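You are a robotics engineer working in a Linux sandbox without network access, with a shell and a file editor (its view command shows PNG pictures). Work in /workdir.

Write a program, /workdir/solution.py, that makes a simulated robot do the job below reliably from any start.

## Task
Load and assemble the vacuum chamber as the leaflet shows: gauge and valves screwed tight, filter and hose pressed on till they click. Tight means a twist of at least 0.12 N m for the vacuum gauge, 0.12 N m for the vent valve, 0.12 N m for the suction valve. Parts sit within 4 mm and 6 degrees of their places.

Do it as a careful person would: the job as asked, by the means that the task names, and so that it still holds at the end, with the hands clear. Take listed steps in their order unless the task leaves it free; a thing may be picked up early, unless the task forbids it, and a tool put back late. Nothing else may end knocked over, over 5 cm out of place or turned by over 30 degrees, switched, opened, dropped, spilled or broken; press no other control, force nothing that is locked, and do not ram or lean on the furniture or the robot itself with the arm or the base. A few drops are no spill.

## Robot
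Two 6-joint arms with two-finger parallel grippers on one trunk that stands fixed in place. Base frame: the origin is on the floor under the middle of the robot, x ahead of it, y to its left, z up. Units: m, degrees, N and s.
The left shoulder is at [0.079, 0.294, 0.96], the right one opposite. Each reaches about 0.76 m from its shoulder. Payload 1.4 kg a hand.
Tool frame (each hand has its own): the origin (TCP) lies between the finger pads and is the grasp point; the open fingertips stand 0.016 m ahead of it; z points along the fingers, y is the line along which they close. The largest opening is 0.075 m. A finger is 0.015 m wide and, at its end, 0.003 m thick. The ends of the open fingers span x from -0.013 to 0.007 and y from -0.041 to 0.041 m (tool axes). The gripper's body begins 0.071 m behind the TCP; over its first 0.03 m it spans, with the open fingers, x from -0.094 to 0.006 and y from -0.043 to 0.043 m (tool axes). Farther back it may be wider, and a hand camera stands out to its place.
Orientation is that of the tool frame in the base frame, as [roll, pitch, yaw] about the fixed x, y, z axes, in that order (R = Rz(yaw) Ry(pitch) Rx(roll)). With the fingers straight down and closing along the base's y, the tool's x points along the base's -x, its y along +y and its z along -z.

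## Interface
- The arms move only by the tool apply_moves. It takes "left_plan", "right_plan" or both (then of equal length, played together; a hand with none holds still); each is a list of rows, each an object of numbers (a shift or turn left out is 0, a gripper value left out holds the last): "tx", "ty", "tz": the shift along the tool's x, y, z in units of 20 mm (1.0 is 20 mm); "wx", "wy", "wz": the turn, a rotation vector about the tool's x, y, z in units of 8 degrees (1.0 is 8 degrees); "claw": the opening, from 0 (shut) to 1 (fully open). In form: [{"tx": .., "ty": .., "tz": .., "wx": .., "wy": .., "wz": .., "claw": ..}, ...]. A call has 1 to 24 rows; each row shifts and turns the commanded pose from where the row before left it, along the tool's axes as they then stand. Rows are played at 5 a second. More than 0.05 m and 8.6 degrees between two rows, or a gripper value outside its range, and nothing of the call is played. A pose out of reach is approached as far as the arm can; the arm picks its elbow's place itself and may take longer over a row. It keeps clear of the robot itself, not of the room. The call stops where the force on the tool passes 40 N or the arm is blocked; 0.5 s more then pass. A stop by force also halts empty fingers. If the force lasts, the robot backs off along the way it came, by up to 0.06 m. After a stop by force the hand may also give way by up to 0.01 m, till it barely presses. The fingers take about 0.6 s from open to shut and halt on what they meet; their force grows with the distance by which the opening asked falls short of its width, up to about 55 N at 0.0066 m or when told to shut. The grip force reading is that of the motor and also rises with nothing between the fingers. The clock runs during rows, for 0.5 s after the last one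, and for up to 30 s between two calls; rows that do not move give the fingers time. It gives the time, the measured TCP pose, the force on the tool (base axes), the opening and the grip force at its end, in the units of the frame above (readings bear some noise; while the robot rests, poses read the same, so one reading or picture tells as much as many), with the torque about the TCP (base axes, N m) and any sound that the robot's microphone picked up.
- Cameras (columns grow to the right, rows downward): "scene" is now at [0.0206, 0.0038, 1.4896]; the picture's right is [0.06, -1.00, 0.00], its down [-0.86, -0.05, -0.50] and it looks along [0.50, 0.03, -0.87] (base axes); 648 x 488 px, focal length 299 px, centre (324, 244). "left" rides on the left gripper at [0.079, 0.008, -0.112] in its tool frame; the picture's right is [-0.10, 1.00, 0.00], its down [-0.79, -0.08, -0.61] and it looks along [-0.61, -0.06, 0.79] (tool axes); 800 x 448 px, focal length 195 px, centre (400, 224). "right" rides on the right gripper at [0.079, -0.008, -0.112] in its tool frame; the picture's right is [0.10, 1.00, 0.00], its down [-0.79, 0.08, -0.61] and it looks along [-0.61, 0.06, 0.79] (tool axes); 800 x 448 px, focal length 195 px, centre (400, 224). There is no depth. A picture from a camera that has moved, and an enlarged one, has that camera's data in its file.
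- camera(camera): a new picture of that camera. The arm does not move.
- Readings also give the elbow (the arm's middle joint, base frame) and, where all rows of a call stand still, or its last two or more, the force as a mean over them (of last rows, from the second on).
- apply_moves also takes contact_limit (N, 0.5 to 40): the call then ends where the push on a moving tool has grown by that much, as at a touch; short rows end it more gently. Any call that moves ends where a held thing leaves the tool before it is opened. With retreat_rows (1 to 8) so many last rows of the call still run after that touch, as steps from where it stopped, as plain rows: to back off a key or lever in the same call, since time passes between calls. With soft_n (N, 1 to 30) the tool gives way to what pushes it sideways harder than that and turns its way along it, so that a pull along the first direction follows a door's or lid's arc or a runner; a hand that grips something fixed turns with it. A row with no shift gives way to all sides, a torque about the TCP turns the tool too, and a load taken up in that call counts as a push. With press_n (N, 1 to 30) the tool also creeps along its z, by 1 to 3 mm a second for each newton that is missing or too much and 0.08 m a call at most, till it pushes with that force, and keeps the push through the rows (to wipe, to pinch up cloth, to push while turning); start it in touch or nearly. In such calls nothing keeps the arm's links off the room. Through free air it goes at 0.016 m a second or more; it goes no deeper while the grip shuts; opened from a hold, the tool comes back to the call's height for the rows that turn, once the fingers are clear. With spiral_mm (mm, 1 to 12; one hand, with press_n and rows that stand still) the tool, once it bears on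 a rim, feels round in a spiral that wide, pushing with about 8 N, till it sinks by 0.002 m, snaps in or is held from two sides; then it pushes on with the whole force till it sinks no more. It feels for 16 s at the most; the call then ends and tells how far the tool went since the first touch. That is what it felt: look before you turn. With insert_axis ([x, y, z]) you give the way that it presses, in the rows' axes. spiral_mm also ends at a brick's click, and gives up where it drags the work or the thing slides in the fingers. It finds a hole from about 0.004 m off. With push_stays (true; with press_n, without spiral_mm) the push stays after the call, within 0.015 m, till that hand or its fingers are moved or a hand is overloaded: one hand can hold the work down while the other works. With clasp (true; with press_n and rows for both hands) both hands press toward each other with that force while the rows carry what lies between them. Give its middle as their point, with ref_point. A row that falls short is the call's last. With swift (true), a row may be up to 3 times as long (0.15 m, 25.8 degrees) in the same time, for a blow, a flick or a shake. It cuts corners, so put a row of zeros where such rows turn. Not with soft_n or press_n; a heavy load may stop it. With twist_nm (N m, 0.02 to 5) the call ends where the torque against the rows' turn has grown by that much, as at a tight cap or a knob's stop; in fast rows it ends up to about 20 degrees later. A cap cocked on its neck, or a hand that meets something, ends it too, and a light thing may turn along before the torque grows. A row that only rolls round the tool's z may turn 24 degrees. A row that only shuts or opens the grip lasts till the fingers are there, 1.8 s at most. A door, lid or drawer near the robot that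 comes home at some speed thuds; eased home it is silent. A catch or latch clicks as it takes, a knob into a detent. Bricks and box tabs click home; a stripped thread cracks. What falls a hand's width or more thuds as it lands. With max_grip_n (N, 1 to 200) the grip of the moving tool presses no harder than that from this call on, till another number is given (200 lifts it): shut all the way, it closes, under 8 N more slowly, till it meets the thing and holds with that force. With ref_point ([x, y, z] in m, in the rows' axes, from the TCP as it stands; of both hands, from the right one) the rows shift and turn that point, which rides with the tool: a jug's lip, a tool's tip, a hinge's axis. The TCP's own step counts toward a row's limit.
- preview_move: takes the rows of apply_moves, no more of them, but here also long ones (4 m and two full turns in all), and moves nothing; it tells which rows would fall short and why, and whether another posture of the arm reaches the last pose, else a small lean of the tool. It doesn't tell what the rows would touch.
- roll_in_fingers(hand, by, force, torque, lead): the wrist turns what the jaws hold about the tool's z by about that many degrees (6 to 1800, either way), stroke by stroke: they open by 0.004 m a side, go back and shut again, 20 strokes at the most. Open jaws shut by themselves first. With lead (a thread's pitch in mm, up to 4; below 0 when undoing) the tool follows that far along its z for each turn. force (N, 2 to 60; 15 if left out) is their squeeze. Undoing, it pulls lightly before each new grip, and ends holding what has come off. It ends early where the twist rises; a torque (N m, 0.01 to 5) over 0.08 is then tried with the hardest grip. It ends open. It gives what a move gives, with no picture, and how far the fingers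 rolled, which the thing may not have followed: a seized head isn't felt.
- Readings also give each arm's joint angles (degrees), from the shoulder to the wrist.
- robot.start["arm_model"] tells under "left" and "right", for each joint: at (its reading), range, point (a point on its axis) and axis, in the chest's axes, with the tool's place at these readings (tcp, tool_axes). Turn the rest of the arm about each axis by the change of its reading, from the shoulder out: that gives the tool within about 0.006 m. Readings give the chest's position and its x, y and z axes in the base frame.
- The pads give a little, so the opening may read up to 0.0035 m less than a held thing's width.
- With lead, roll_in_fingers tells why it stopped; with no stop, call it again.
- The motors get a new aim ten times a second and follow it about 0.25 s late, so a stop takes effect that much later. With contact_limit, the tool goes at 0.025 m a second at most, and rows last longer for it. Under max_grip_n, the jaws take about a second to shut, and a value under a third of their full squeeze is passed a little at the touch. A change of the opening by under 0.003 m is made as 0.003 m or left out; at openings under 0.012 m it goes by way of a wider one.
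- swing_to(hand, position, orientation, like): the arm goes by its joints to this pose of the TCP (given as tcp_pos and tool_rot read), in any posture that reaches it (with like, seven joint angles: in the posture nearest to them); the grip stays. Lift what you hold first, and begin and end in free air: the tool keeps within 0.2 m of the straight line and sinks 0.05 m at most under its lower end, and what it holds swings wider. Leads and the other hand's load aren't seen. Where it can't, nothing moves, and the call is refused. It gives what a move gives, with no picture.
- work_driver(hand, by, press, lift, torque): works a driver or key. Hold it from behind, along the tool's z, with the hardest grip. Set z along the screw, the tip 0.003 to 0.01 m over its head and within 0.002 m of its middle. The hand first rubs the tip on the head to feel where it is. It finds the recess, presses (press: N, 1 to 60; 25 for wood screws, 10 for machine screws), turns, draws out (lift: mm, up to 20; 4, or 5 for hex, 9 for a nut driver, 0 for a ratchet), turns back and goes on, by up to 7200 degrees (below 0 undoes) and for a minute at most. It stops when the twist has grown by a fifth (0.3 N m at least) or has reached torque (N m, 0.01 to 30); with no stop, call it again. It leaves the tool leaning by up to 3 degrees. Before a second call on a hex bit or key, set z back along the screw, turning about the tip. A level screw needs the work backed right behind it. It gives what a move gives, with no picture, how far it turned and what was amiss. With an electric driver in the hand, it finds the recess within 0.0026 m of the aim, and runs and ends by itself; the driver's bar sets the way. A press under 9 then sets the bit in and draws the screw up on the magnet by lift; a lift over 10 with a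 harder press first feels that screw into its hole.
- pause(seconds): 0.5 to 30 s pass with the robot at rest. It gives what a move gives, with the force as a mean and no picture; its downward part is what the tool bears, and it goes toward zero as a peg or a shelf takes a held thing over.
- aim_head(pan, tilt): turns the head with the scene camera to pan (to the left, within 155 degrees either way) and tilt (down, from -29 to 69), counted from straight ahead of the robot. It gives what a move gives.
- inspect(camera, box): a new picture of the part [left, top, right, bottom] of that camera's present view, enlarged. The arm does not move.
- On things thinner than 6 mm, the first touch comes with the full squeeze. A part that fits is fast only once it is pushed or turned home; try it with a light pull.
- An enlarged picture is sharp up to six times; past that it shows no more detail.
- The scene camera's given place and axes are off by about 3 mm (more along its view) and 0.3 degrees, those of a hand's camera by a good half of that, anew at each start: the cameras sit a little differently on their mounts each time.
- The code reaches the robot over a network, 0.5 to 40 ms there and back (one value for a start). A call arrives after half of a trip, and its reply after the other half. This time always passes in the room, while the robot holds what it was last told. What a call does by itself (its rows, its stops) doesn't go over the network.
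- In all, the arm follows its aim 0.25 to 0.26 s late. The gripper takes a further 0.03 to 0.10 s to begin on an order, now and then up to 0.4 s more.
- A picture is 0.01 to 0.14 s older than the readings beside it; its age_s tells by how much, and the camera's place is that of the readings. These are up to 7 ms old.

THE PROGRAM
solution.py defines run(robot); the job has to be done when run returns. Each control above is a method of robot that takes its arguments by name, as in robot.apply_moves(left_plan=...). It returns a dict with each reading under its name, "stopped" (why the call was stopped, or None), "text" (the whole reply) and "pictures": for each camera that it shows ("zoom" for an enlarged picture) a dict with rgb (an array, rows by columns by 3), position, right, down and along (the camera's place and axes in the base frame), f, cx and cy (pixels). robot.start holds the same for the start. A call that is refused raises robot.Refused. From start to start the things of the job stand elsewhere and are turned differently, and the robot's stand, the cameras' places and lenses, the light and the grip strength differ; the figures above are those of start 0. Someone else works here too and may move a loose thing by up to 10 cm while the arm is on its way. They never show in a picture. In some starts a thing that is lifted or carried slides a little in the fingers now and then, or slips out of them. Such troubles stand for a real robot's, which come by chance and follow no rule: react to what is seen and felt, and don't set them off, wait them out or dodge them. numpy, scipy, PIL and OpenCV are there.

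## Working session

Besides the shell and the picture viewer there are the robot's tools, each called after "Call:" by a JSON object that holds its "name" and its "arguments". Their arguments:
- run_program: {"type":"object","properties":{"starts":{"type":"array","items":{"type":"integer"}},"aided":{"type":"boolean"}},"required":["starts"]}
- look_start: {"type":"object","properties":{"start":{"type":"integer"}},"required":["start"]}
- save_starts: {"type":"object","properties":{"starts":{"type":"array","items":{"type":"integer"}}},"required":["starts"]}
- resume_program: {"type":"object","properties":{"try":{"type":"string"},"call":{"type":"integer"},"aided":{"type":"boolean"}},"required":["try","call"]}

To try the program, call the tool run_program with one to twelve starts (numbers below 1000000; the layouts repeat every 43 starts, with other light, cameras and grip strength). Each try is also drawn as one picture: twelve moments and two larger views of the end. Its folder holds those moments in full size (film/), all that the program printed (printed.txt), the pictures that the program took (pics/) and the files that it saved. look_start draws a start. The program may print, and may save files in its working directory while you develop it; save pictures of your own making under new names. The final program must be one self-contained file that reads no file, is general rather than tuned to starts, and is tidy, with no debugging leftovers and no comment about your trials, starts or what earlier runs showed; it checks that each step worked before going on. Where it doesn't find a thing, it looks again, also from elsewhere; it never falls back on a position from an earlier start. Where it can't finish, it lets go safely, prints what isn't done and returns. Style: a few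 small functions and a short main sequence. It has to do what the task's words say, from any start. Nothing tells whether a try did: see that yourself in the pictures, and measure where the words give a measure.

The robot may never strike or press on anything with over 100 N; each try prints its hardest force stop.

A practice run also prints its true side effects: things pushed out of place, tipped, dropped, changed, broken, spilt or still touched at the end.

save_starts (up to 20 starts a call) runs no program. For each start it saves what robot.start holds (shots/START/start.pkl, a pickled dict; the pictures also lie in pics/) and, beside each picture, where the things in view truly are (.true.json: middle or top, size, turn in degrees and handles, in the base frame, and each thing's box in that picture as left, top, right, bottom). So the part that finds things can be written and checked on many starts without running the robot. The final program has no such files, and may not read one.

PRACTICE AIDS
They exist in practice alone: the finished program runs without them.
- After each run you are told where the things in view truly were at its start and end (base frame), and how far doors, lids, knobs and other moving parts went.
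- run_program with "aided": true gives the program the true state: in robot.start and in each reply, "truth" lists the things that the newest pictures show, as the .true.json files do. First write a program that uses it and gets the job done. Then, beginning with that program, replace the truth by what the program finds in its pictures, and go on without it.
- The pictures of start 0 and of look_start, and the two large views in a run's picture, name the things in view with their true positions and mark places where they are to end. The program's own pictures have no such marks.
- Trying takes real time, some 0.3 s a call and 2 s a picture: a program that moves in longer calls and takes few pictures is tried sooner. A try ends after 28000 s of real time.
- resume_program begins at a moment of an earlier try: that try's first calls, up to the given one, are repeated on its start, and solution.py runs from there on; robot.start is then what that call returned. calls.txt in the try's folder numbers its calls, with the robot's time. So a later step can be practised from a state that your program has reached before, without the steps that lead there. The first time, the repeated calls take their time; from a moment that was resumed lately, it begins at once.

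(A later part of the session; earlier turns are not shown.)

```bash
cd /workdir; cat src/i_job.py src/j_steps.py src/k_main.py
```

```text
# ---------------------------------------------------------------- taking and placing

def inspect_part(bench, arm, part):
    """Measures a loose part with the hand's camera."""
    picture = arm.look(part.middle + (part.hull - part.middle) * (1 + 0.02 / part.radius))
    blockers, before, middle = bench.blockers(part), part.T, part.middle
    score, T = settle(picture, part, blockers, 8, 10 if part.level else 180), part.T
    if score < (0.45 if part.level else 0.65):
        anew = try_at(picture, part, middle, 0.025, before[2, 3] if part.level else middle[2] - 0.014, blockers)
        score, T = (anew, part.T) if anew > score else (score, T)
    part.T = T if score > 0.33 else before
    if score <= 0.33:
        raise Trouble(f'the {part.name} is not where it was')


def inspect_load(bench, arm):
    """Measures how the part lies in the fingers."""
    part = arm.load
    part.T = arm.tool @ arm.held
    picture, blockers = arm.look(part.hull), bench.blockers(part)
    keyed = len(part.spins) > 1
    fit([picture], [part], {part: spread(6, 8 * keyed, 4, 4)}, blockers, (8, 4, 2))
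    if keyed and not part.level:
        spin_to_fit(picture, part, blockers, 45)
    fit([picture], [part], {part: spread(3, 5 * keyed, 2, 2)}, blockers, (2, 1, 0.5))
    if agreement(picture, part, blockers) < 0.3:
        raise Trouble(f'the {part.name} has slid in the fingers')
    arm.held = inv(arm.tool) @ part.T


def inspect_chamber(bench, arm, base):
    """Measures the chamber, and most closely this part of it."""
    chamber = bench.chamber()
    shown = [part for part in chamber if part is base or part.name in ('pot', 'gasket', 'lid')]
    picture = arm.look(np.vstack([part.hull for part in shown]))
    blockers, eye = [*bench.blockers(*chamber), *shown], picture.camera.T
    fit([picture], shown, {picture.camera: spread(0, 0, 5, 4)}, blockers, (8, 4))
    for part in chamber:
        part.T = shifted(part.T, eye[:3, 3] - picture.camera.p)
    picture.camera.T = eye
    fit([picture], shown, {part: doubt_of(part, 2, 1.5) for part in shown}, blockers, (4, 2, 1))
    if agreement(picture, base, blockers) < 0.3:
        raise Trouble(f'the {base.name} is not where it was')


def hover_over(grasp):
    """The tool's pose over a grasp, with the fingertips clear of the part."""
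    T = grasp.part.T @ grasp.pose
    return shifted(T, UP * np.clip(grasp.part.hull[:, 2].max() + 0.026 - T[2, 3], 0.025, 0.05))


def approach(bench, part, choose):
    """Brings a hand over the part, till the grasp that is chosen after a close look is the one that it hovers over."""
    for looks in range(5):
        grasp, goal = choose(grasps(bench, part))
        if looks and hovers(grasp.arm, part.T @ grasp.pose):
            return grasp, goal
        park(bench, *(arm for arm in bench.arms if arm is not grasp.arm))
        travel(bench, grasp.arm, grasp.arm.raised(hover_over(grasp), 0.015), grasp.opening)
        inspect_part(bench, grasp.arm, part)
    raise Trouble(f'no grasp on the {part.name} holds up to a close look')


def pick(bench, grasp, lift=HOVER):
    arm, part = grasp.arm, grasp.part
    for _ in range(3):
        arm.creep(hover_over(grasp), 0.0015)
        before = part.T
        inspect_part(bench, arm, part)
        if len(part.spins) > 1 and not part.level:
            grasp.pose = spun(np.eye(4), bearing((inv(part.T) @ before)[:3, 0])) @ grasp.pose
        if gap(part.T, before)[0] < 0.003:
            break
    stopped = arm.line(part.T @ grasp.pose, 0.005, opening=grasp.opening, contact_limit=12)
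    if not stopped or gap(arm.tool, part.T @ grasp.pose)[0] < 0.004:
        arm.grip(0, part.squeeze)
    if abs(arm.width - grasp.width + 0.002) > 0.005:
        raise Trouble(f'the fingers missed the {part.name}')
    arm.load, arm.held, part.origin = part, inv(arm.tool) @ part.T, part.T
    if arm.rise(lift) or arm.width < 0.005:
        raise Trouble(f'the {part.name} did not come up')
    inspect_load(bench, arm)


def let_go(arm, lift=HOVER):
    """Opens the fingers a little and takes them up and away."""
    if arm.load:
        arm.load.T, arm.load = arm.tool @ arm.held, None
    arm.play([arm.aim_for(arm.q)])
    arm.grip(arm.width + 0.012)
    arm.rise(lift)


def regoal(bench, arm, goals):
    """The best of these goals for the part as it lies in the fingers."""
    move = best_move(bench, [Grasp(arm, arm.load, inv(arm.held), arm.width, arm.width, 0)], goals)
    if move is None:
        raise Trouble(f'the {arm.load.name} cannot be set down as it is held')
    return move[1]


def lay_down(bench, arm, goal):
    travel(bench, arm, arm.raised(goal @ inv(arm.held), 0.035))
    inspect_load(bench, arm)
    arm.creep(shifted(goal, 0.012 * UP) @ inv(arm.held), 0.002)
    arm.line(shifted(goal, -0.003 * UP) @ inv(arm.held), 0.003)
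    part = arm.load
    let_go(arm)
    part.T = goal


def fetch(bench, part, goals):
    """Picks a part up so that it can be brought to one of the goals, by way of other places if that is needed; gives the arm."""
    def choose(options):
        move = best_move(bench, options, goals) or best_move(bench, options[:60], stopovers(bench, part, goals))
        if move is None:
            raise Trouble(f'no hand can take the {part.name} toward its place')
        return move

    for _ in range(4):
        grasp, goal = approach(bench, part, choose)
        pick(bench, grasp)
        if any(goal is T for T, _ in goals):
            return grasp.arm
        lay_down(bench, grasp.arm, goal)
    raise Trouble(f'the {part.name} comes no nearer to its place')


def line_up(bench, arm, base, offset, heights):
    """Brings the part in the hand exactly over its place, at this offset from the base."""
    def over(height):
        return shifted(base.T @ offset, height * UP) @ inv(arm.held)

    travel(bench, arm, over(heights[0]))
    for k in range(5):
        inspect_load(bench, arm)
        inspect_chamber(bench, arm, base)
        place = base.T @ offset
        if k and length(flat(arm.load.p - place[:3, 3])) < 0.0007 + 0.0002 * k and angle(arm.load.axis, place[:3, 2]) < 1.5:
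            return
        arm.creep(over(heights[1]), 0.0008, arm.held[:3, 3])


def bring(bench, part, base, offsets, heights):
    """Fetches a part and holds it over one of these places on the base, each with a cost; gives the arm and the place."""
    goals = [(base.T @ offset, cost) for offset, cost in offsets]
    arm = fetch(bench, part, goals)
    offset = inv(base.T) @ regoal(bench, arm, goals)
    line_up(bench, arm, base, offset, heights)
    return arm, offset


def any_turn(offset):
    return [(spun(offset, spin), 0) for spin in range(0, 360, 10)]


def sits(bench, arm, part, base, offset, sideways=0.003, height=0.0025):
    """Whether the hand's camera sees a part, which has been let go, in its place."""
    inspect_chamber(bench, arm, base)
    part.T = base.T @ offset
    picture, blockers = arm.look(part.hull), bench.blockers(part)
    for reaches in ((5, 2.5), (1.5, 0.8)):
        fit([picture], [part], {part: spread(3, 10 * (len(part.spins) > 1), 3, 3)}, blockers, reaches)
    if agreement(picture, part, blockers) < 0.25:
        raise Trouble(f'the {part.name} is not seen in its place')
    miss = inv(base.T @ offset) @ part.T
    return length(miss[:2, 3]) < sideways and miss[2, 3] < height and angle(miss[:3, 2], UP) < 4


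def seat(bench, part, base, offsets, heights):
    """Sets a part into one of these places on the base."""
    for _ in range(3):
        arm, offset = bring(bench, part, base, offsets, heights)
        arm.line(shifted(base.T @ offset, -0.002 * UP) @ inv(arm.held), 0.004)
        let_go(arm, max(heights[0] - 0.03, HOVER))
        if sits(bench, arm, part, base, offset):
            part.base = base
            return
    raise Trouble(f'the {part.name} does not sit right')
# ---------------------------------------------------------------- the steps of the leaflet

def under_hose(bench, middle, radius):
    return int((np.linalg.norm(bench.hose.points[:, :2] - middle[:2], axis=1) < radius).sum())


def draw_out(bench, part):
    """Draws a flat part out from under the hose."""
    obstacles, goals = bench.obstacles(part, bench.table, bench.hose), []
    for way, distance in product(range(0, 360, 15), np.arange(0.06, 0.25, 0.03)):
        stations = [shifted(part.T, heading(way) * step) for step in np.linspace(0.02, distance, 6)]
        on_bench = bench.area.find_simplex(stations[-1][:2, 3]) >= 0
        if on_bench and min(clearance(carry(T, part.skin), 0, obstacles) for T in stations) > 0.004:
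            crossed = sum(under_hose(bench, T[:3, 3], 0.09) for T in stations) * distance
            goals.append((stations[-1], crossed / 100 + under_hose(bench, stations[-1][:3, 3], 0.115) / 20 + 4 * distance))

    def choose(options):
        move = best_move(bench, options, goals)
        if move is None:
            raise Trouble(f'the {part.name} cannot be drawn from under the hose')
        return move

    grasp, goal = approach(bench, part, choose)
    pick(bench, grasp, 0.006)
    arm = grasp.arm
    arm.line(shifted(goal, 0.006 * UP) @ inv(arm.held), 0.008)
    arm.line(shifted(goal, -0.002 * UP) @ inv(arm.held), 0.003)
    let_go(arm)


def lift_hose_off(bench, part):
    """Takes the hose off a part by laying its coupler far away from that."""
    coupler = bench.parts['coupler']
    away = unit(flat(coupler.middle - part.p))
    goals = [(shifted(coupler.T, away * distance), 0.15 - distance) for distance in (0.12, 0.08, 0.04, 0)]
    grasp, goal = approach(bench, coupler, lambda options: best_move(bench, options, goals))
    pick(bench, grasp, 0.2)
    lay_down(bench, grasp.arm, goal)


def uncover(bench, part, means):
    for _ in range(3):
        if under_hose(bench, part.p, part.corners[:, 0].max() - 0.004) < 10:
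            return
        means(bench, part)
        survey(bench)
        look_for(bench, part, [TABLE])


def load_carrier(bench, carrier):
    uncover(bench, carrier, lift_hose_off)
    seat(bench, carrier, bench.parts['pot'], [(spun(at(0, 0, 6), spin), 0) for spin in (0, 180)], (0.125, 0.085))


def load_cup(bench, cup):
    carrier = bench.parts['carrier']
    free = [ring for ring in (at(42.1, 0, 3.8), at(-42.1, 0, 3.8))
            if not any(part.base is carrier and gap(part.T, carrier.T @ ring)[0] < 0.03 for part in bench.known())]
    seat(bench, cup, carrier, [offset for ring in free for offset in any_turn(ring)], (0.1, 0.018))


def fit_gasket(bench, gasket):
    uncover(bench, gasket, draw_out)
    seat(bench, gasket, bench.parts['pot'], any_turn(at(0, 0, 74.5)), (0.055, 0.016))


def close_lid(bench, lid):
    gasket, pot = bench.parts['gasket'], bench.parts['pot']
    seat(bench, lid, gasket, [(spun(at(0, 0, 8.5), bearing(pot.T[:3, 0]) - bearing(gasket.T[:3, 0])), 0)], (0.05, 0.012))


def stud_of(part, height):
    return at(*PORTS[STUDS[part.name]][:2], height)


def swing(arm, poses, degrees, press=0.0, **options):
    """Takes the tool through these poses, by so many degrees a row; tells why it was stopped, if it was."""
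    aims = arm.aims_along(between([arm.tool, *poses], 0.01, degrees), press)
    return arm.play(aims, **options)


def set_on_stud(bench, part, lid):
    """Stands a fitting on its stud and gives it a first bit of a turn."""
    arm, offset = bring(bench, part, lid, any_turn(stud_of(part, 25.5)), (0.03, 0.008))
    for _ in range(4):
        place = lid.T @ offset
        arm.line(shifted(place, -0.002 * UP) @ inv(arm.held), 0.002)
        turns = (spun(place, -spin) @ inv(arm.held) for spin in range(0, 61, 5))
        poses = list(takewhile(lambda T: joint_room(arm.posture(T)) > 2 and crowding(arm, T, arm.width, bench.obstacles(part)) < 1, turns))
        swing(arm, poses or [arm.tool], 5, 3)
        arm.play([arm.aim_for(arm.q)])
        inspect_load(bench, arm)
        inspect_chamber(bench, arm, lid)
        miss = carry(inv(lid.T @ offset), part.p)
        if length(miss[:2]) < 0.0022 and miss[2] < 0.0015:
            let_go(arm)
            part.base = lid
            return
        arm.rise(0.02)
        line_up(bench, arm, lid, offset, (0.015, 0.008))
    raise Trouble(f'the {part.name} does not find its stud')


def tighten(bench, part, lid):
    """Screws a fitting down, stroke by stroke, till the twist grows."""
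    stud = stud_of(part, 23)
    arm, stroke = best_stroke(bench, part, (lid.T @ stud)[:3, 3])
    planned, opening, turned, stops = (lid.T @ stud)[:3, 3], (part.holds[0][2] + 20) / 1000, 0, 0
    park(bench, *(other for other in bench.arms if other is not arm))
    travel(bench, arm, arm.raised(stroke[0], 0.05), opening)
    inspect_chamber(bench, arm, lid)
    if not sits(bench, arm, part, lid, stud_of(part, 25.5), 0.0025, 0.002):
        part.base = None
        raise Trouble(f'the {part.name} does not stand on its stud')
    while turned < 6 * 360:
        poses = [shifted(T, (lid.T @ stud)[:3, 3] - planned) for T in stroke]
        if turned:
            arm.nudge_to(poses[0])
        else:
            arm.creep(arm.raised(poses[0], 0.04), 0.0015)
            arm.line(poses[0], 0.006)
        arm.grip(0, 35)
        start, slow = arm.tool, turned + 5 * len(stroke) > 2.8 * 360
        stopped = swing(arm, poses[1:], 2.5 if slow else 5, 4, **{'twist_nm': 0.22} if turned > 360 else {})
        gone = (bearing(start[:3, 1]) - bearing(arm.tool[:3, 1]) + 30) % 360 - 30
        turned, stops = turned + gone, (stops * (gone < 25) + 1 if stopped else 0)
        arm.play([arm.aim_for(arm.q)])
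        arm.grip(opening)
        report(bench, arm, part, turned, gone, stopped)
        if stops >= 1 and turned > 2.8 * 360:
            return arm
        swing(arm, poses[:max(1, round(gone / 5))][::-1], 8)
        inspect_chamber(bench, arm, lid)
    raise Trouble(f'the {part.name} does not get tight')


def screw_on(bench, part):
    lid = bench.parts['lid']
    if part.base is None:
        set_on_stud(bench, part, lid)
    arm = tighten(bench, part, lid)
    arm.rise(0.05)
    part.T = lid.T @ stud_of(part, 20.7)
    spin_to_fit(arm.look(part.hull), part, bench.blockers(part))
    if not sits(bench, arm, part, lid, inv(lid.T) @ part.T, 0.002, 0.002):
        raise Trouble(f'the {part.name} is not down on its seat')
    part.T = lid.T @ spun(stud_of(part, 20.7), bearing((inv(lid.T) @ part.T)[:3, 0]))
    lid.absorb(part)


def press_on(bench, part):
    lid = bench.parts['lid']
    offsets = any_turn(stud_of(part, 61.4))
    if part.spare:
        offsets = [(offset, abs(wrap(bearing((lid.T @ offset)[:3, 0]) - 90)) / 60) for offset, _ in offsets]
    arm, offset = bring(bench, part, lid, offsets, (0.04, 0.02))
    experiment(bench, arm, part, lid, offset)
# ---------------------------------------------------------------- the job

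STAGES = [(load_carrier, ['carrier']), (load_cup, ['first cup', 'second cup']), (fit_gasket, ['gasket']), (close_lid, ['lid']),
          (screw_on, ['gauge', 'suction valve', 'vent valve']), (press_on, ['filter', 'coupler'])]
FLOORS = {'carrier': [6], 'first cup': [10], 'second cup': [10], 'gasket': [74.5], 'lid': [83]}


def clear_hands(bench):
    """Puts down what a hand still holds, where it came from, and takes the hands away."""
    for arm in bench.arms:
        if arm.load and arm.width > 0.005:
            try:
                arm.rise(0.03)
                arm.load.T = arm.tool @ arm.held
                put_back(bench, arm)
            except Trouble as trouble:
                print(trouble)
        arm.load = None
        if arm.tool[2, 3] < TABLE + 0.2:
            let_go(arm, 0.06)
    park(bench)


def put_back(bench, arm):
    goal = arm.load.origin @ inv(arm.held)
    travel(bench, arm, arm.raised(goal, 0.035))
    arm.line(goal, 0.004, contact_limit=10)
    let_go(arm)


def do_stage(bench, step, names, undone):
    """Does a step for each of its parts; after a mishap it looks at everything anew, and the part goes to the end of the line."""
    line = list(names)
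    for _ in range(4 + 3 * len(names)):
        part = bench.parts[line[0]]
        try:
            look_for(bench, bench.parts['pot'], [TABLE])
            look_for(bench, part, [TABLE, TABLE + FLOORS.get(part.name, [100])[0] / 1000])
            step(bench, part)
            undone.remove(line.pop(0))
        except Trouble as trouble:
            print(trouble)
            line.append(line.pop(0))
            clear_hands(bench)
            survey(bench)
        if not line:
            return
    raise Trouble('too many mishaps')


def run(robot):
    bench, undone = Bench(robot), [name for _, names in STAGES for name in names]
    try:
        robot.aim_head(pan=0, tilt=60)
        survey(bench)
        for arm in bench.arms:
            calibrate(bench, arm)
        for step, names in STAGES:
            if step in (screw_on, fit_gasket):
                survey(bench)
            do_stage(bench, step, names, undone)
        park(bench)
    except (Trouble, robot.Refused) as trouble:
        print(f'{trouble}; not done: {", ".join(undone)}')
        clear_hands(bench)
```

```bash
cd /workdir; cat hooks.py x5.py build.py; cat src/dev.py; ls; ls runs | tail -20
```

```text
import sys, time, os, traceback, pickle, glob; sys.path.insert(0,'/workdir/src')
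import dev
LOG=None; R=None; B=None; PICS=[]; DEPTH=[0]
def say(*a):
    global LOG
    if LOG is None: LOG=open('out.txt','a')
    print('[%d %ds]'%(R.n,R.t)+' '*DEPTH[0],*a,file=LOG,flush=True)
def mm(v): return (np.asarray(v)*1000).round(1)
TRUE={'pot':'chamber pot','carrier':'cup carrier','first cup':'silicone cup','second cup':'silicone cup','gasket':'rim gasket','lid':'chamber lid','gauge':'vacuum gauge','filter':'air filter','coupler':'hose coupler','holder':'fittings holder'}
def true_of(part,T=None):
    L=[t for t in (T or R.truth) if t['name']==TRUE.get(part.name,part.name)]
    return min(L,key=lambda t:length(t['centre']-part.middle) if part.T is not None else 0) if L else None
def mid(p): return carry(p.T,[*p.pivot[:2],p.pivot[2]])
def err(part):
    t=true_of(part); return 'none' if not t or part.T is None else '%s tilt %.0f/%.0f'%(mm(mid(part)-t['centre']),angle(part.axis,UP),t['tilt'])
def txt(r): return ' | '.join(l for l in r['text'].split('\n') if not l.startswith(('left_','right_','chest','head','left joints','right joints','time_s')))
def pose_txt(arm,T): return '%s %s pitch %.0f yaw %.0f'%(arm.hand,mm(T[:3,3]).round(),np.degrees(np.arctan2(-T[2,0],-T[2,2])),wrap(bearing(T[:3,1])-90))
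_look=Arm.look
def look(self,points=None):
    p=_look(self,points); PICS.append(p); del PICS[:-3]; return p
Arm.look=look
def overlay(tag,parts):
    p=PICS[-1]; blockers=B.blockers(); os_=[Outline(p,b,blockers) for b in parts if b.T is not None]
    name='f%04d_%s.jpg'%(R.n,tag.replace(' ','_')); cv2.imwrite(name,dev.draw(p,os_,gain=min(2.5,110/np.median(p.rgb))),[1,75])
    return '%s %s'%(name,[round(agreement(p,b,blockers),2) for b in parts if b.T is not None])
def traced(name,after=None,quiet=False):
    f=globals()[name]
    def g(*a,**k):
        t=time.process_time(); names=[getattr(x,'name',getattr(x,'hand','')) for x in a if hasattr(x,'name') or hasattr(x,'hand')]
        if not quiet: say('>',name,*names)
        DEPTH[0]+=1; r=None
        try:
            r=f(*a,**k); return r
        except Trouble as e: say('TROUBLE in',name,e); raise
        finally:
            DEPTH[0]-=1
            if after:
                try: say('<',name,*names,after(r,*a,**k))
                except Exception as e: say('<',name,'?',repr(e)[:60])
    globals()[name]=g
traced('inspect_part',lambda r,b,a,p:(overlay('part_'+p.name,[p]),err(p)),True)
traced('inspect_load',lambda r,b,a:(overlay('load_'+a.load.name,[a.load]),err(a.load),'w %.1f'%(1000*a.width)),True)
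traced('inspect_chamber',lambda r,b,a,p:(overlay('base_'+p.name,[p]),err(p),'yaw %.1f/%s'%(bearing(p.T[:3,0]),(true_of(p) or {}).get('yaw')),a.load and 'rel %s'%mm(carry(inv(p.T),a.load.p))),True)
traced('sits',lambda r,b,a,p,base,off,*k:(r,overlay('sits_'+p.name,[p]),err(p),mm((inv(base.T@off)@p.T)[:3,3])),True)
traced('approach',lambda r,*a:'%s cost %.1f open %.0f hold %s -> %s'%(pose_txt(r[0].arm,r[0].part.T@r[0].pose),r[0].cost,1000*r[0].opening,mm(r[0].pose[:3,3]),pose_txt(r[0].arm,r[1]@r[0].pose)))
traced('survey',lambda r,b:' '.join('%s %s'%(p.name[:4],'---' if p.T is None else int(length(mm(flat(p.middle-true_of(p)['centre'])))) if true_of(p) else '?') for p in b.parts.values() if not p.base),True)
traced('calibrate',lambda r,b,a:(a.errors[:6].round(1),mm(a.errors[6:9])),True)
traced('best_stroke',lambda r,*a:(pose_txt(r[0],r[1][0]),5*len(r[1])-5),True)
for n in ('pick','lay_down','line_up','draw_out','lift_hose_off','set_on_stud','tighten','clear_hands','put_back','drag_hose','push_home'):
    if n in globals(): traced(n)
def report(bench,arm,part,turned,gone,stopped):
    say('stroke',round(turned),round(gone),stopped and stopped[:30],'w %.1f'%(1000*arm.width),R.peak)
class Saver(pickle.Pickler):
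    def persistent_id(s,o):
        if o is R: return 'robot'
        if isinstance(o,type) and globals().get(o.__name__) is o and o.__module__==Bench.__module__: return o.__name__
class Loader(pickle.Unpickler):
    def persistent_load(s,n): return R if n=='robot' else globals()[n]
def save_state(tag):
    for a in B.arms: a.reply={k:v for k,v in a.reply.items() if k!='pictures'}
    Saver(open('state_%d.pkl'%R.n,'wb')).dump((B,tag)); say('STATE',R.n,tag)
def saving(step):
    def g(bench,part):
        save_state(part.name); step(bench,part); say('DONE',part.name)
    g.__name__=step.__name__; return g
class Stop(Exception): pass
_Bench=Bench.__init__
def _init(self,robot):
    global B
    B=self; _Bench(self,robot)
Bench.__init__=_init
_do_stage=do_stage
def do_stage(bench,step,names,undone): _do_stage(bench,saving(step),names,undone)
_run=run
def final_truth():
    T=R.camera(camera='scene').get('truth') or []; pot=[t for t in T if t['name']=='chamber pot']
    for t in T:
        if t['name'] in TRUE.values() or 'valve' in t['name']: say('END',t['name'],mm(np.array(t['centre'])-(pot[0]['centre'] if pot else 0)),t['yaw'],t['tilt'])
def load_state(path,call):
    global B
    B,tag=Loader(open(glob.glob('/workdir/runs/%s/state_%d.pkl'%(path,call))[0],'rb')).load(); now=R.pause(seconds=0.5)
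    for a in B.arms: a.note(now)
    return B,tag
def go_on(bench,tag):
    undone=[n for _,names in STAGES for n in names]; undone=undone[undone.index(tag):]
    for step,names in STAGES:
        names=[n for n in names if n in undone]
        if names:
            if tag not in names and step in (screw_on,fit_gasket): survey(bench)
            do_stage(bench,step,names,undone)
    park(bench)
def run(robot):
    global R
    R=dev.Log(robot); t=time.process_time()
    try:
        if 'RESUME' in globals():
            state=load_state(*RESUME); globals().get('resumed',go_on)(*state)
        else: _run(R)
    except Stop: pass
    except Exception: say(traceback.format_exc()); print(traceback.format_exc()[-500:])
    say('cpu',round(time.process_time()-t)); final_truth()
def experiment(bench,arm,part,lid,offset):
    save_state('snap '+part.name); raise Stop
import sys,glob
core='\n\n'.join(open(f).read().rstrip('\n')+'\n' for f in sorted(glob.glob('/workdir/src/[a-z]_*.py')))
open('/workdir/core.py','w').write(core)
tail=''.join('\n\n'+open('/workdir/'+f).read() for f in sys.argv[1:])
open('/workdir/solution.py','w').write(core+tail)
"""development helpers: logging proxy"""
import pickle, time, numpy as np
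np.set_printoptions(precision=4,suppress=True,linewidth=170)
class Log:
    def __init__(self, robot):
        self._r=robot; self.start=robot.start; self.Refused=robot.Refused; self.n=0; self.npic=0
        self.f=open('log.pkl','wb'); self.tag=''; self.t=0; self.truth=robot.start.get('truth') or []; self.peak=''
        self._dump('start',{},robot.start)
    def _dump(self,name,k,r):
        c={a:b for a,b in r.items() if a!='pictures'}
        c['pictures']={a:{x:y for x,y in b.items() if x!='rgb'} for a,b in r.get('pictures',{}).items()}
        pickle.dump(dict(n=self.n,call=name,args=k,reply=c,npic=self.npic,tag=self.tag,real=time.time()),self.f); self.f.flush()
    def __getattr__(self,name):
        fn=getattr(self._r,name)
        def call(**k):
            r=fn(**k); self.n+=1; self.last=r; self.t=r.get('time_s',self.t)
            if r.get('pictures') and r.get('truth'): self.truth=r['truth']+[t for t in self.truth if t['name'] not in [u['name'] for u in r['truth']]]
            if name=='apply_moves' and len(k.get('left_plan',k.get('right_plan')))>3:
                h='left' if 'left_plan' in k else 'right'; self.peak='F %s M %s'%(r[h+'_wrist_force'],r[h+'_moment'])
            if r.get('pictures'): self.npic+=1
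            self._dump(name,k,r); return r
        return call
def load(path):
    out=[]
    with open(path+'/log.pkl','rb') as f:
        while True:
            try: out.append(pickle.load(f))
            except EOFError: return out
def pics(path):
    import cv2,glob
    files=sorted(glob.glob(path+'/pics/*.png'),key=lambda f:int(f.split('/')[-1].split('_')[0])); out=[]; last=None
    byk={}
    for f in files: byk.setdefault(f.split('_')[-1][:-4],[]).append(f)
    L=load(path)
    need={}
    for e in L:
        for c in e['reply']['pictures']: need[c]=need.get(c,0)+1
    for c in byk: byk[c]=byk[c][max(0,len(byk[c])-need.get(c,0)):]
    for e in L:
        if 'left_tcp_pos' in e['reply']: last=e['reply']
        for c,p in e['reply']['pictures'].items():
            if not byk.get(c): continue
            f=byk[c].pop(0)
            out.append(dict(p,rgb=cv2.imread(f)[:,:,::-1].copy(),n=e['n'],tag=e['tag'],cam=e['args'].get('camera',c),kind=c,state=last,file=f,truth=e['reply'].get('truth')))
    return out
def draw(pic,outlines,scale=1,gain=1.0):
    import cv2
    im=cv2.convertScaleAbs(cv2.resize(np.ascontiguousarray(pic.rgb[:,:,::-1]),None,fx=scale,fy=scale,interpolation=cv2.INTER_CUBIC),alpha=gain)
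    for o in outlines:
        if o.picture is not pic or not len(o.local): continue
        off,cl=o.offsets(3)
        for (u,v),f,c in zip((o.pixels()+0.5)*scale-0.5,off,cl):
            cv2.circle(im,(int(u*16),int(v*16)),14,(0,255,0) if abs(f)<1.3 and c>0.3 else (255,0,255),-1,cv2.LINE_AA,4)
    return im
build.py
cl.py
core.py
d1.py
d2.py
d3.py
d4.py
d5.py
hooks.py
kp.py
lag.py
mont.py
off.py
old
p1.py
p2.py
par.sh
pics
r1.py
r2.py
r3.py
r4.py
refine.py
runs
scans.py
shots
solution.py
src
start0
v
x1.py
x2.py
x3.py
x4.py
x5.py
024_start0
024_start1
025_start10
025_start11
025_start12
025_start15
025_start16
025_start18
025_start2
025_start3
025_start5
025_start6
025_start7
025_start9
026_start0
026_start11
026_start12
026_start16
026_start4
026_start9
```

```bash
cd /workdir; cut -c1-200 runs/026_start4/out.txt | head -70; ls runs/026_start4 | head -80
```

```text
[12 6s] < survey carr 3 gask 5 pump ? leaf ? firs 5 seco 2 lid 1 pot 3 hold 1 gaug 1 suct 6 vent 4 filt 3 coup 5
[21 46s] < calibrate left (array([-0.5,  0.4, -0. , -2.1, -2.6,  2.3]), array([-0.8,  0. ,  5.1]))
[30 62s] < calibrate right (array([ 0.4, -0. ,  0.2,  1. , -0.3, -4.1]), array([4.5, 1.4, 1.7]))
[30 62s] STATE 30 carrier
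[30 62s] > approach carrier
[32 65s]  < inspect_part left carrier ('f0032_part_carrier.jpg [0.72]', '[-5.3 -2.   0.2] tilt 0/0')
[32 65s] < approach carrier left [323. 261. 796.] pitch -0 yaw 41 cost 0.3 open 39 hold [ 0.  0. 57.] -> left [378.  68. 803.] pitch 0 yaw 32
[32 65s] > pick
[34 70s]  < inspect_part left carrier ('f0034_part_carrier.jpg [0.71]', '[-5.7 -2.4  0.2] tilt 0/0')
[38 75s]  < inspect_load left ('f0038_load_carrier.jpg [0.7]', '[-5.1 -2.4  1.1] tilt 1/0', 'w 15.2')
[38 75s] > line_up left pot
[40 77s]  < inspect_load left ('f0040_load_carrier.jpg [0.7]', '[-2.7 -3.3  0.9] tilt 0/1', 'w 15.2')
[41 77s]  < inspect_chamber left pot ('f0041_base_pot.jpg [0.67]', '[-0.5 -2.3  2.7] tilt 0/0', 'yaw -88.3/-90.0', 'rel [ -1.   -4.4 131.7]')
[44 85s]  < inspect_load left ('f0044_load_carrier.jpg [0.69]', '[-3.1 -3.4  0.5] tilt 0/1', 'w 15.2')
[45 85s]  < inspect_chamber left pot ('f0045_base_pot.jpg [0.49]', '[-0.2 -1.2 -0.1] tilt 1/0', 'yaw -88.3/-90.0', 'rel [ 0.7 -0.2 94.1]')
[48 92s]  < inspect_load left ('f0048_load_carrier.jpg [0.66]', '[-2.9 -3.1  0.8] tilt 1/2', 'w 15.2')
[49 92s]  < inspect_chamber left pot ('f0049_base_pot.jpg [0.51]', '[ 0.1 -1.2 -3.2] tilt 1/0', 'yaw -88.3/-90.0', 'rel [-0.6  1.4 93.5]')
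[54 102s]  < inspect_chamber left pot ('f0054_base_pot.jpg [0.45]', '[ 0.3 -1.2 -3.1] tilt 1/0', 'yaw -88.3/-90.0', None)
[55 102s] < sits left carrier pot (False, 'f0055_sits_carrier.jpg [0.53]', '[-3.  -3.8 -0.9] tilt 0/0', array([-1.9,  3.2,  4.8]))
[55 102s] > approach carrier
[57 104s]  < inspect_part left carrier ('f0057_part_carrier.jpg [0.57]', '[-2.9 -2.5 -0.5] tilt 0/0')
[57 104s] < approach carrier left [380.  68. 802.] pitch -0 yaw 31 cost 0.3 open 39 hold [ 0.  0. 57.] -> left [382.  68. 797.] pitch 1 yaw 32
[57 104s] > pick
[59 108s]  < inspect_part left carrier ('f0059_part_carrier.jpg [0.56]', '[-3.9 -2.7  0. ] tilt 0/0')
[63 113s]  < inspect_load left ('f0063_load_carrier.jpg [0.51]', '[-4.3 -2.8  2.1] tilt 0/0', 'w 14.8')
[63 113s] > line_up left pot
[65 115s]  < inspect_load left ('f0065_load_carrier.jpg [0.69]', '[-2.3 -2.7  1.1] tilt 2/1', 'w 14.8')
[66 115s]  < inspect_chamber left pot ('f0066_base_pot.jpg [0.45]', '[-1.6  1.2 -2.8] tilt 1/0', 'yaw -88.3/-90.0', 'rel [ -1.4  -2.8 121.5]')
[70 125s]  < inspect_load left ('f0070_load_carrier.jpg [0.65]', '[-3.1 -3.1  0.8] tilt 1/2', 'w 14.8')
[71 125s]  < inspect_chamber left pot ('f0071_base_pot.jpg [0.5]', '[ 0.4 -1.3 -2.4] tilt 2/0', 'yaw -88.3/-90.0', 'rel [-2.8  0.3 89.7]')
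[75 136s]  < inspect_load left ('f0075_load_carrier.jpg [0.65]', '[-2.4 -3.1  0.3] tilt 2/3', 'w 14.8')
[76 136s]  < inspect_chamber left pot ('f0076_base_pot.jpg [0.46]', '[ 0.8 -0.6 -4.5] tilt 2/0', 'yaw -88.3/-90.0', 'rel [ 0.2  2.2 93.3]')
[80 147s]  < inspect_load left ('f0080_load_carrier.jpg [0.64]', '[-2.7 -2.   0.8] tilt 2/3', 'w 14.8')
[81 147s]  < inspect_chamber left pot ('f0081_base_pot.jpg [0.43]', '[ 1.5  0.4 -6.8] tilt 3/0', 'yaw -88.3/-90.0', 'rel [ 0.1  3.  93.1]')
[86 161s]  < inspect_load left ('f0086_load_carrier.jpg [0.64]', '[-2.3 -2.   0.8] tilt 3/4', 'w 14.8')
[87 161s]  < inspect_chamber left pot ('f0087_base_pot.jpg [0.38]', '[ 0.6 -0.9 -9.9] tilt 3/0', 'yaw -88.3/-90.0', 'rel [-2.4  4.8 95. ]')
[92 171s]  < inspect_chamber left pot ('f0092_base_pot.jpg [0.4]', '[ 1.5 -1.1 -5.1] tilt 3/0', 'yaw -88.3/-90.0', None)
[93 171s] < sits left carrier pot (False, 'f0093_sits_carrier.jpg [0.43]', '[-2.3 -3.4 -3.3] tilt 0/0', array([-1.6,  4.5,  4.5]))
[93 171s] > approach carrier
[95 173s]  < inspect_part left carrier ('f0095_part_carrier.jpg [0.56]', '[-3.3 -2.6 -0.9] tilt 0/0')
[95 173s] < approach carrier left [380.  67. 801.] pitch -0 yaw 32 cost 0.3 open 39 hold [ 0.  0. 57.] -> left [383.  68. 795.] pitch 3 yaw 32
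[95 173s] > pick
[98 181s]  < inspect_part left carrier ('f0098_part_carrier.jpg [0.54]', '[-4.3 -3.6 -0.1] tilt 0/0')
[102 186s]  < inspect_load left ('f0102_load_carrier.jpg [0.51]', '[-4.6 -2.8  1.8] tilt 0/0', 'w 14.8')
[102 186s] > line_up left pot
[104 188s]  < inspect_load left ('f0104_load_carrier.jpg [0.7]', '[-3.9 -2.6  0.8] tilt 2/1', 'w 14.8')
[105 188s]  < inspect_chamber left pot ('f0105_base_pot.jpg [0.68]', '[ 0.4 -1.  -5. ] tilt 3/0', 'yaw -88.3/-90.0', 'rel [ -1.4  -1.8 123.4]')
[108 195s]  < inspect_load left ('f0108_load_carrier.jpg [0.65]', '[-2.8 -2.3  0.3] tilt 2/3', 'w 14.8')
[109 195s]  < inspect_chamber left pot ('f0109_base_pot.jpg [0.35]', '[ 1.4  0.  -7.9] tilt 3/0', 'yaw -88.3/-90.0', 'rel [-0.   3.  94.7]')
[111 199s]  < inspect_load left ('f0111_load_carrier.jpg [0.64]', '[-1.4 -1.6  0.6] tilt 2/4', 'w 14.8')
[112 199s]  < inspect_chamber left pot ('f0112_base_pot.jpg [0.39]', '[ 2.3  1.  -9.7] tilt 3/0', 'yaw -88.3/-90.0', 'rel [-0.8  3.  94.8]')
[119 220s]  < inspect_load left ('f0119_load_carrier.jpg [0.64]', '[-1.6 -1.4 -0.2] tilt 5/7', 'w 14.8')
[120 220s]  < inspect_chamber left pot ('f0120_base_pot.jpg [0.37]', '[  1.4  -0.1 -12. ] tilt 3/0', 'yaw -88.3/-90.0', 'rel [-2.9  6.1 95.1]')
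[127 241s]  < inspect_load left ('f0127_load_carrier.jpg [0.63]', '[-1.8 -1.4 -0.4] tilt 11/11', 'w 14.8')
[128 241s]  < inspect_chamber left pot ('f0128_base_pot.jpg [0.36]', '[  1.7   0.4 -15.6] tilt 3/0', 'yaw -88.3/-90.0', 'rel [-2.1  4.6 95.2]')
[139 272s]   TROUBLE in inspect_chamber the pot is not where it was
[139 272s]  < inspect_chamber left pot ('f0139_base_pot.jpg [0.19]', '[  5.1  -0.8 -11.8] tilt 3/0', 'yaw -88.3/-90.0', None)
[139 272s]  TROUBLE in sits the pot is not where it was
[139 272s] < sits left carrier pot (None, 'f0139_sits_carrier.jpg [0.31]', '[-5.4 -3.3 -3.6] tilt 1/0', array([-5.6, 10.6, 11.2]))
[139 272s] > clear_hands
[152 280s] < survey carr 30 gask 5 pump ? leaf 16 firs 5 seco 2 lid 1 pot --- hold 1 gaug 1 suct 6 vent 4 filt 3 coup 5
[161 280s] > clear_hands
[170 280s] < survey carr 30 gask 5 pump ? leaf 16 firs 5 seco 2 lid 1 pot --- hold 1 gaug 1 suct 6 vent 4 filt 3 coup 5
[179 280s] > clear_hands
[188 280s] < survey carr 30 gask 5 pump ? leaf 16 firs 5 seco 2 lid 1 pot --- hold 1 gaug 1 suct 6 vent 4 filt 3 coup 5
[197 280s] > clear_hands
[206 280s] < survey carr 30 gask 5 pump ? leaf 16 firs 5 seco 2 lid 1 pot --- hold 1 gaug 1 suct 6 vent 4 filt 3 coup 5
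[215 280s] > clear_hands
[224 280s] < survey carr 30 gask 5 pump ? leaf 16 firs 5 seco 2 lid 1 pot --- hold 1 gaug 1 suct 6 vent 4 filt 3 coup 5
[233 280s] > clear_hands
calls.txt
f0032_part_carrier.jpg
f0034_part_carrier.jpg
f0038_load_carrier.jpg
f0040_load_carrier.jpg
f0041_base_pot.jpg
f0044_load_carrier.jpg
f0045_base_pot.jpg
f0048_load_carrier.jpg
f0049_base_pot.jpg
f0054_base_pot.jpg
f0055_sits_carrier.jpg
f0057_part_carrier.jpg
f0059_part_carrier.jpg
f0063_load_carrier.jpg
f0065_load_carrier.jpg
f0066_base_pot.jpg
f0070_load_carrier.jpg
f0071_base_pot.jpg
f0075_load_carrier.jpg
f0076_base_pot.jpg
f0080_load_carrier.jpg
f0081_base_pot.jpg
f0086_load_carrier.jpg
f0087_base_pot.jpg
f0092_base_pot.jpg
f0093_sits_carrier.jpg
f0095_part_carrier.jpg
f0098_part_carrier.jpg
f0102_load_carrier.jpg
f0104_load_carrier.jpg
f0105_base_pot.jpg
f0108_load_carrier.jpg
f0109_base_pot.jpg
f0111_load_carrier.jpg
f0112_base_pot.jpg
f0119_load_carrier.jpg
f0120_base_pot.jpg
f0127_load_carrier.jpg
f0128_base_pot.jpg
f0139_base_pot.jpg
f0139_sits_carrier.jpg
film
film.png
log.pkl
out.txt
pics
printed.txt
solution.py
state_30.pkl
```

```bash
cd /workdir; cut -c1-200 runs/026_start16/out.txt | head -60; cat runs/026_start16/printed.txt | tail -20
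```

```text
[12 7s] < survey carr 4 gask 5 pump ? leaf 3 firs 4 seco 3 lid 3 pot 2 hold 3 gaug 3 suct 5 vent 3 filt 3 coup 15
[21 48s] < calibrate left (array([-0.6,  0.3,  0.3,  0.8, -2.2,  3.1]), array([6.2, 3.1, 3. ]))
[30 64s] < calibrate right (array([-0.3,  0.2,  0. ,  0. , -0. ,  2.6]), array([4.9, 0.3, 0.7]))
[30 64s] STATE 30 carrier
[30 64s] > approach carrier
[33 75s]  < inspect_part left carrier ('f0033_part_carrier.jpg [0.69]', '[4.7 2.1 5.1] tilt 0/0')
[33 75s] < approach carrier left [294. 186. 801.] pitch -0 yaw -132 cost 0.3 open 39 hold [ 0.  0. 57.] -> left [382.  -2. 803.] pitch 0 yaw -48
[33 75s] > pick
[36 83s]  < inspect_part left carrier ('f0036_part_carrier.jpg [0.7]', '[4.2 2.9 5. ] tilt 1/0')
[40 88s]  < inspect_load left ('f0040_load_carrier.jpg [0.68]', '[4.4 2.6 6. ] tilt 1/1', 'w 14.9')
[40 88s] > line_up left pot
[42 92s]  < inspect_load left ('f0042_load_carrier.jpg [0.69]', '[ 2.4 -0.4  4.8] tilt 0/0', 'w 14.9')
[43 92s]  < inspect_chamber left pot ('f0043_base_pot.jpg [0.33]', '[ 6.5 -0.6  3.8] tilt 0/0', 'yaw -93.3/-93.0', 'rel [ -2.6  -4.5 131.6]')
[46 100s]  < inspect_load left ('f0046_load_carrier.jpg [0.66]', '[2.4 0.7 5.9] tilt 0/0', 'w 14.9')
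[47 100s]  < inspect_chamber left pot ('f0047_base_pot.jpg [0.49]', '[ 4.9 -1.8  1.5] tilt 0/0', 'yaw -93.3/-93.0', 'rel [-0.6  1.5 91.8]')
[52 114s]  < inspect_load left ('f0052_load_carrier.jpg [0.67]', '[ 2.4 -0.2  5.1] tilt 0/0', 'w 14.9')
[53 114s]  < inspect_chamber left pot ('f0053_base_pot.jpg [0.53]', '[ 3.8 -3.1 -0.4] tilt 0/0', 'yaw -93.3/-93.0', 'rel [-2.2  1.3 94.1]')
[60 135s]  < inspect_load left ('f0060_load_carrier.jpg [0.69]', '[3.1 0.3 5.3] tilt 0/0', 'w 14.9')
[61 135s]  < inspect_chamber left pot ('f0061_base_pot.jpg [0.6]', '[ 4.3 -3.7 -2.4] tilt 0/0', 'yaw -93.3/-93.0', 'rel [-2.2 -0.3 91.2]')
[68 157s]  < inspect_load left ('f0068_load_carrier.jpg [0.67]', '[3.2 0.5 5. ] tilt 1/1', 'w 14.9')
[69 157s]   TROUBLE in inspect_chamber the pot is not where it was
[69 157s]  < inspect_chamber left pot ('f0069_base_pot.jpg [0.3]', '[ 2.5 -4.4 -4.6] tilt 0/0', 'yaw -93.3/-93.0', 'rel [-1.   2.3 96.1]')
[69 157s]  TROUBLE in line_up the pot is not where it was
[69 157s] > clear_hands
[70 158s]  > put_back left
[89 182s] < survey carr 4 gask 5 pump ? leaf 3 firs 4 seco 3 lid 3 pot 2 hold 3 gaug 3 suct 5 vent 3 filt 3 coup 15
[89 182s] STATE 89 carrier
[89 182s] > approach carrier
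[92 216s]  < inspect_part left carrier ('f0092_part_carrier.jpg [0.68]', '[5.4 2.2 5. ] tilt 0/0')
[92 216s] < approach carrier left [291. 188. 801.] pitch -0 yaw -132 cost 0.3 open 39 hold [ 0.  0. 57.] -> left [382.  -2. 803.] pitch 0 yaw -48
[92 216s] > pick
[95 225s]  < inspect_part left carrier ('f0095_part_carrier.jpg [0.7]', '[5.4 2.8 5.1] tilt 1/0')
[99 230s]  < inspect_load left ('f0099_load_carrier.jpg [0.69]', '[4.8 2.5 5.3] tilt 1/0', 'w 14.9')
[99 230s] > line_up left pot
[101 234s]  < inspect_load left ('f0101_load_carrier.jpg [0.7]', '[2.5 0.5 4.4] tilt 0/0', 'w 14.9')
[102 234s]  < inspect_chamber left pot ('f0102_base_pot.jpg [0.33]', '[ 4.9 -2.5  3.2] tilt 0/0', 'yaw -93.3/-93.0', 'rel [ -4.4  -4.5 132.7]')
[108 252s]  < inspect_load left ('f0108_load_carrier.jpg [0.67]', '[3.4 1.  5.4] tilt 0/0', 'w 14.9')
[109 252s]  < inspect_chamber left pot ('f0109_base_pot.jpg [0.41]', '[ 3.7 -3.3  1.3] tilt 0/0', 'yaw -93.3/-93.0', 'rel [-0.4  2.  94.6]')
[114 266s]  < inspect_load left ('f0114_load_carrier.jpg [0.68]', '[3.7 0.4 5.6] tilt 0/0', 'w 14.9')
[115 266s]  < inspect_chamber left pot ('f0115_base_pot.jpg [0.55]', '[ 5.  -3.4 -1.7] tilt 0/0', 'yaw -93.3/-93.0', 'rel [-1.  -1.  93.8]')
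[122 288s]  < inspect_load left ('f0122_load_carrier.jpg [0.65]', '[2.3 1.  5.5] tilt 1/1', 'w 14.9')
[123 288s]  < inspect_chamber left pot ('f0123_base_pot.jpg [0.31]', '[ 1.7 -4.1 -4.2] tilt 1/0', 'yaw -93.3/-93.0', 'rel [-1.4  4.5 96.2]')
[130 309s]  < inspect_load left ('f0130_load_carrier.jpg [0.66]', '[ 2.5 -1.2  5. ] tilt 3/3', 'w 14.9')
[131 309s]  < inspect_chamber left pot ('f0131_base_pot.jpg [0.32]', '[ 1.4 -6.5 -8.3] tilt 1/0', 'yaw -93.3/-93.0', 'rel [-0.5  3.6 98.9]')
[142 338s]   TROUBLE in inspect_chamber the pot is not where it was
[142 338s]  < inspect_chamber left pot ('f0142_base_pot.jpg [0.14]', '[ 0.6 -6.6 -8.4] tilt 1/0', 'yaw -93.3/-93.0', None)
[142 338s]  TROUBLE in sits the pot is not where it was
[142 338s] < sits left carrier pot (None, 'f0142_sits_carrier.jpg [0.13]', '[-1.2  1.9  0.9] tilt 4/0', array([-12. ,  -5.6,  11.8]))
[142 338s] > clear_hands
the pot is not where it was
the pot is not where it was
```

```bash
cd /workdir; cat mont.py; python - <<'E'
import cv2,numpy as np
fs=['026_start4/f0041_base_pot','026_start4/f0045_base_pot','026_start4/f0049_base_pot','026_start4/f0054_base_pot','026_start16/f0043_base_pot','026_start16/f0061_base_pot']
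ims=[cv2.resize(cv2.imread('runs/%s.jpg'%f),(800,448)) for f in fs]
cv2.imwrite('v/m.jpg',np.vstack([np.hstack(ims[i:i+2]) for i in (0,2,4)]))
E
```

```text
import sys, cv2, numpy as np
def mont(files, out, cols=2, scale=1.0):
    ims=[cv2.imread(f) if isinstance(f,str) else f for f in files]
    ims=[cv2.resize(i,None,fx=scale,fy=scale,interpolation=cv2.INTER_CUBIC if scale>1 else cv2.INTER_AREA) if scale!=1 else i for i in ims]
    h=max(i.shape[0] for i in ims); w=max(i.shape[1] for i in ims)
    rows=(len(ims)+cols-1)//cols
    M=np.zeros((rows*h,cols*w,3),np.uint8)
    for k,i in enumerate(ims):
        M[(k//cols)*h:(k//cols)*h+i.shape[0],(k%cols)*w:(k%cols)*w+i.shape[1]]=i
    cv2.imwrite(out,M)
if __name__=='__main__':
    mont(sys.argv[4:],sys.argv[1],int(sys.argv[2]),float(sys.argv[3]))
```

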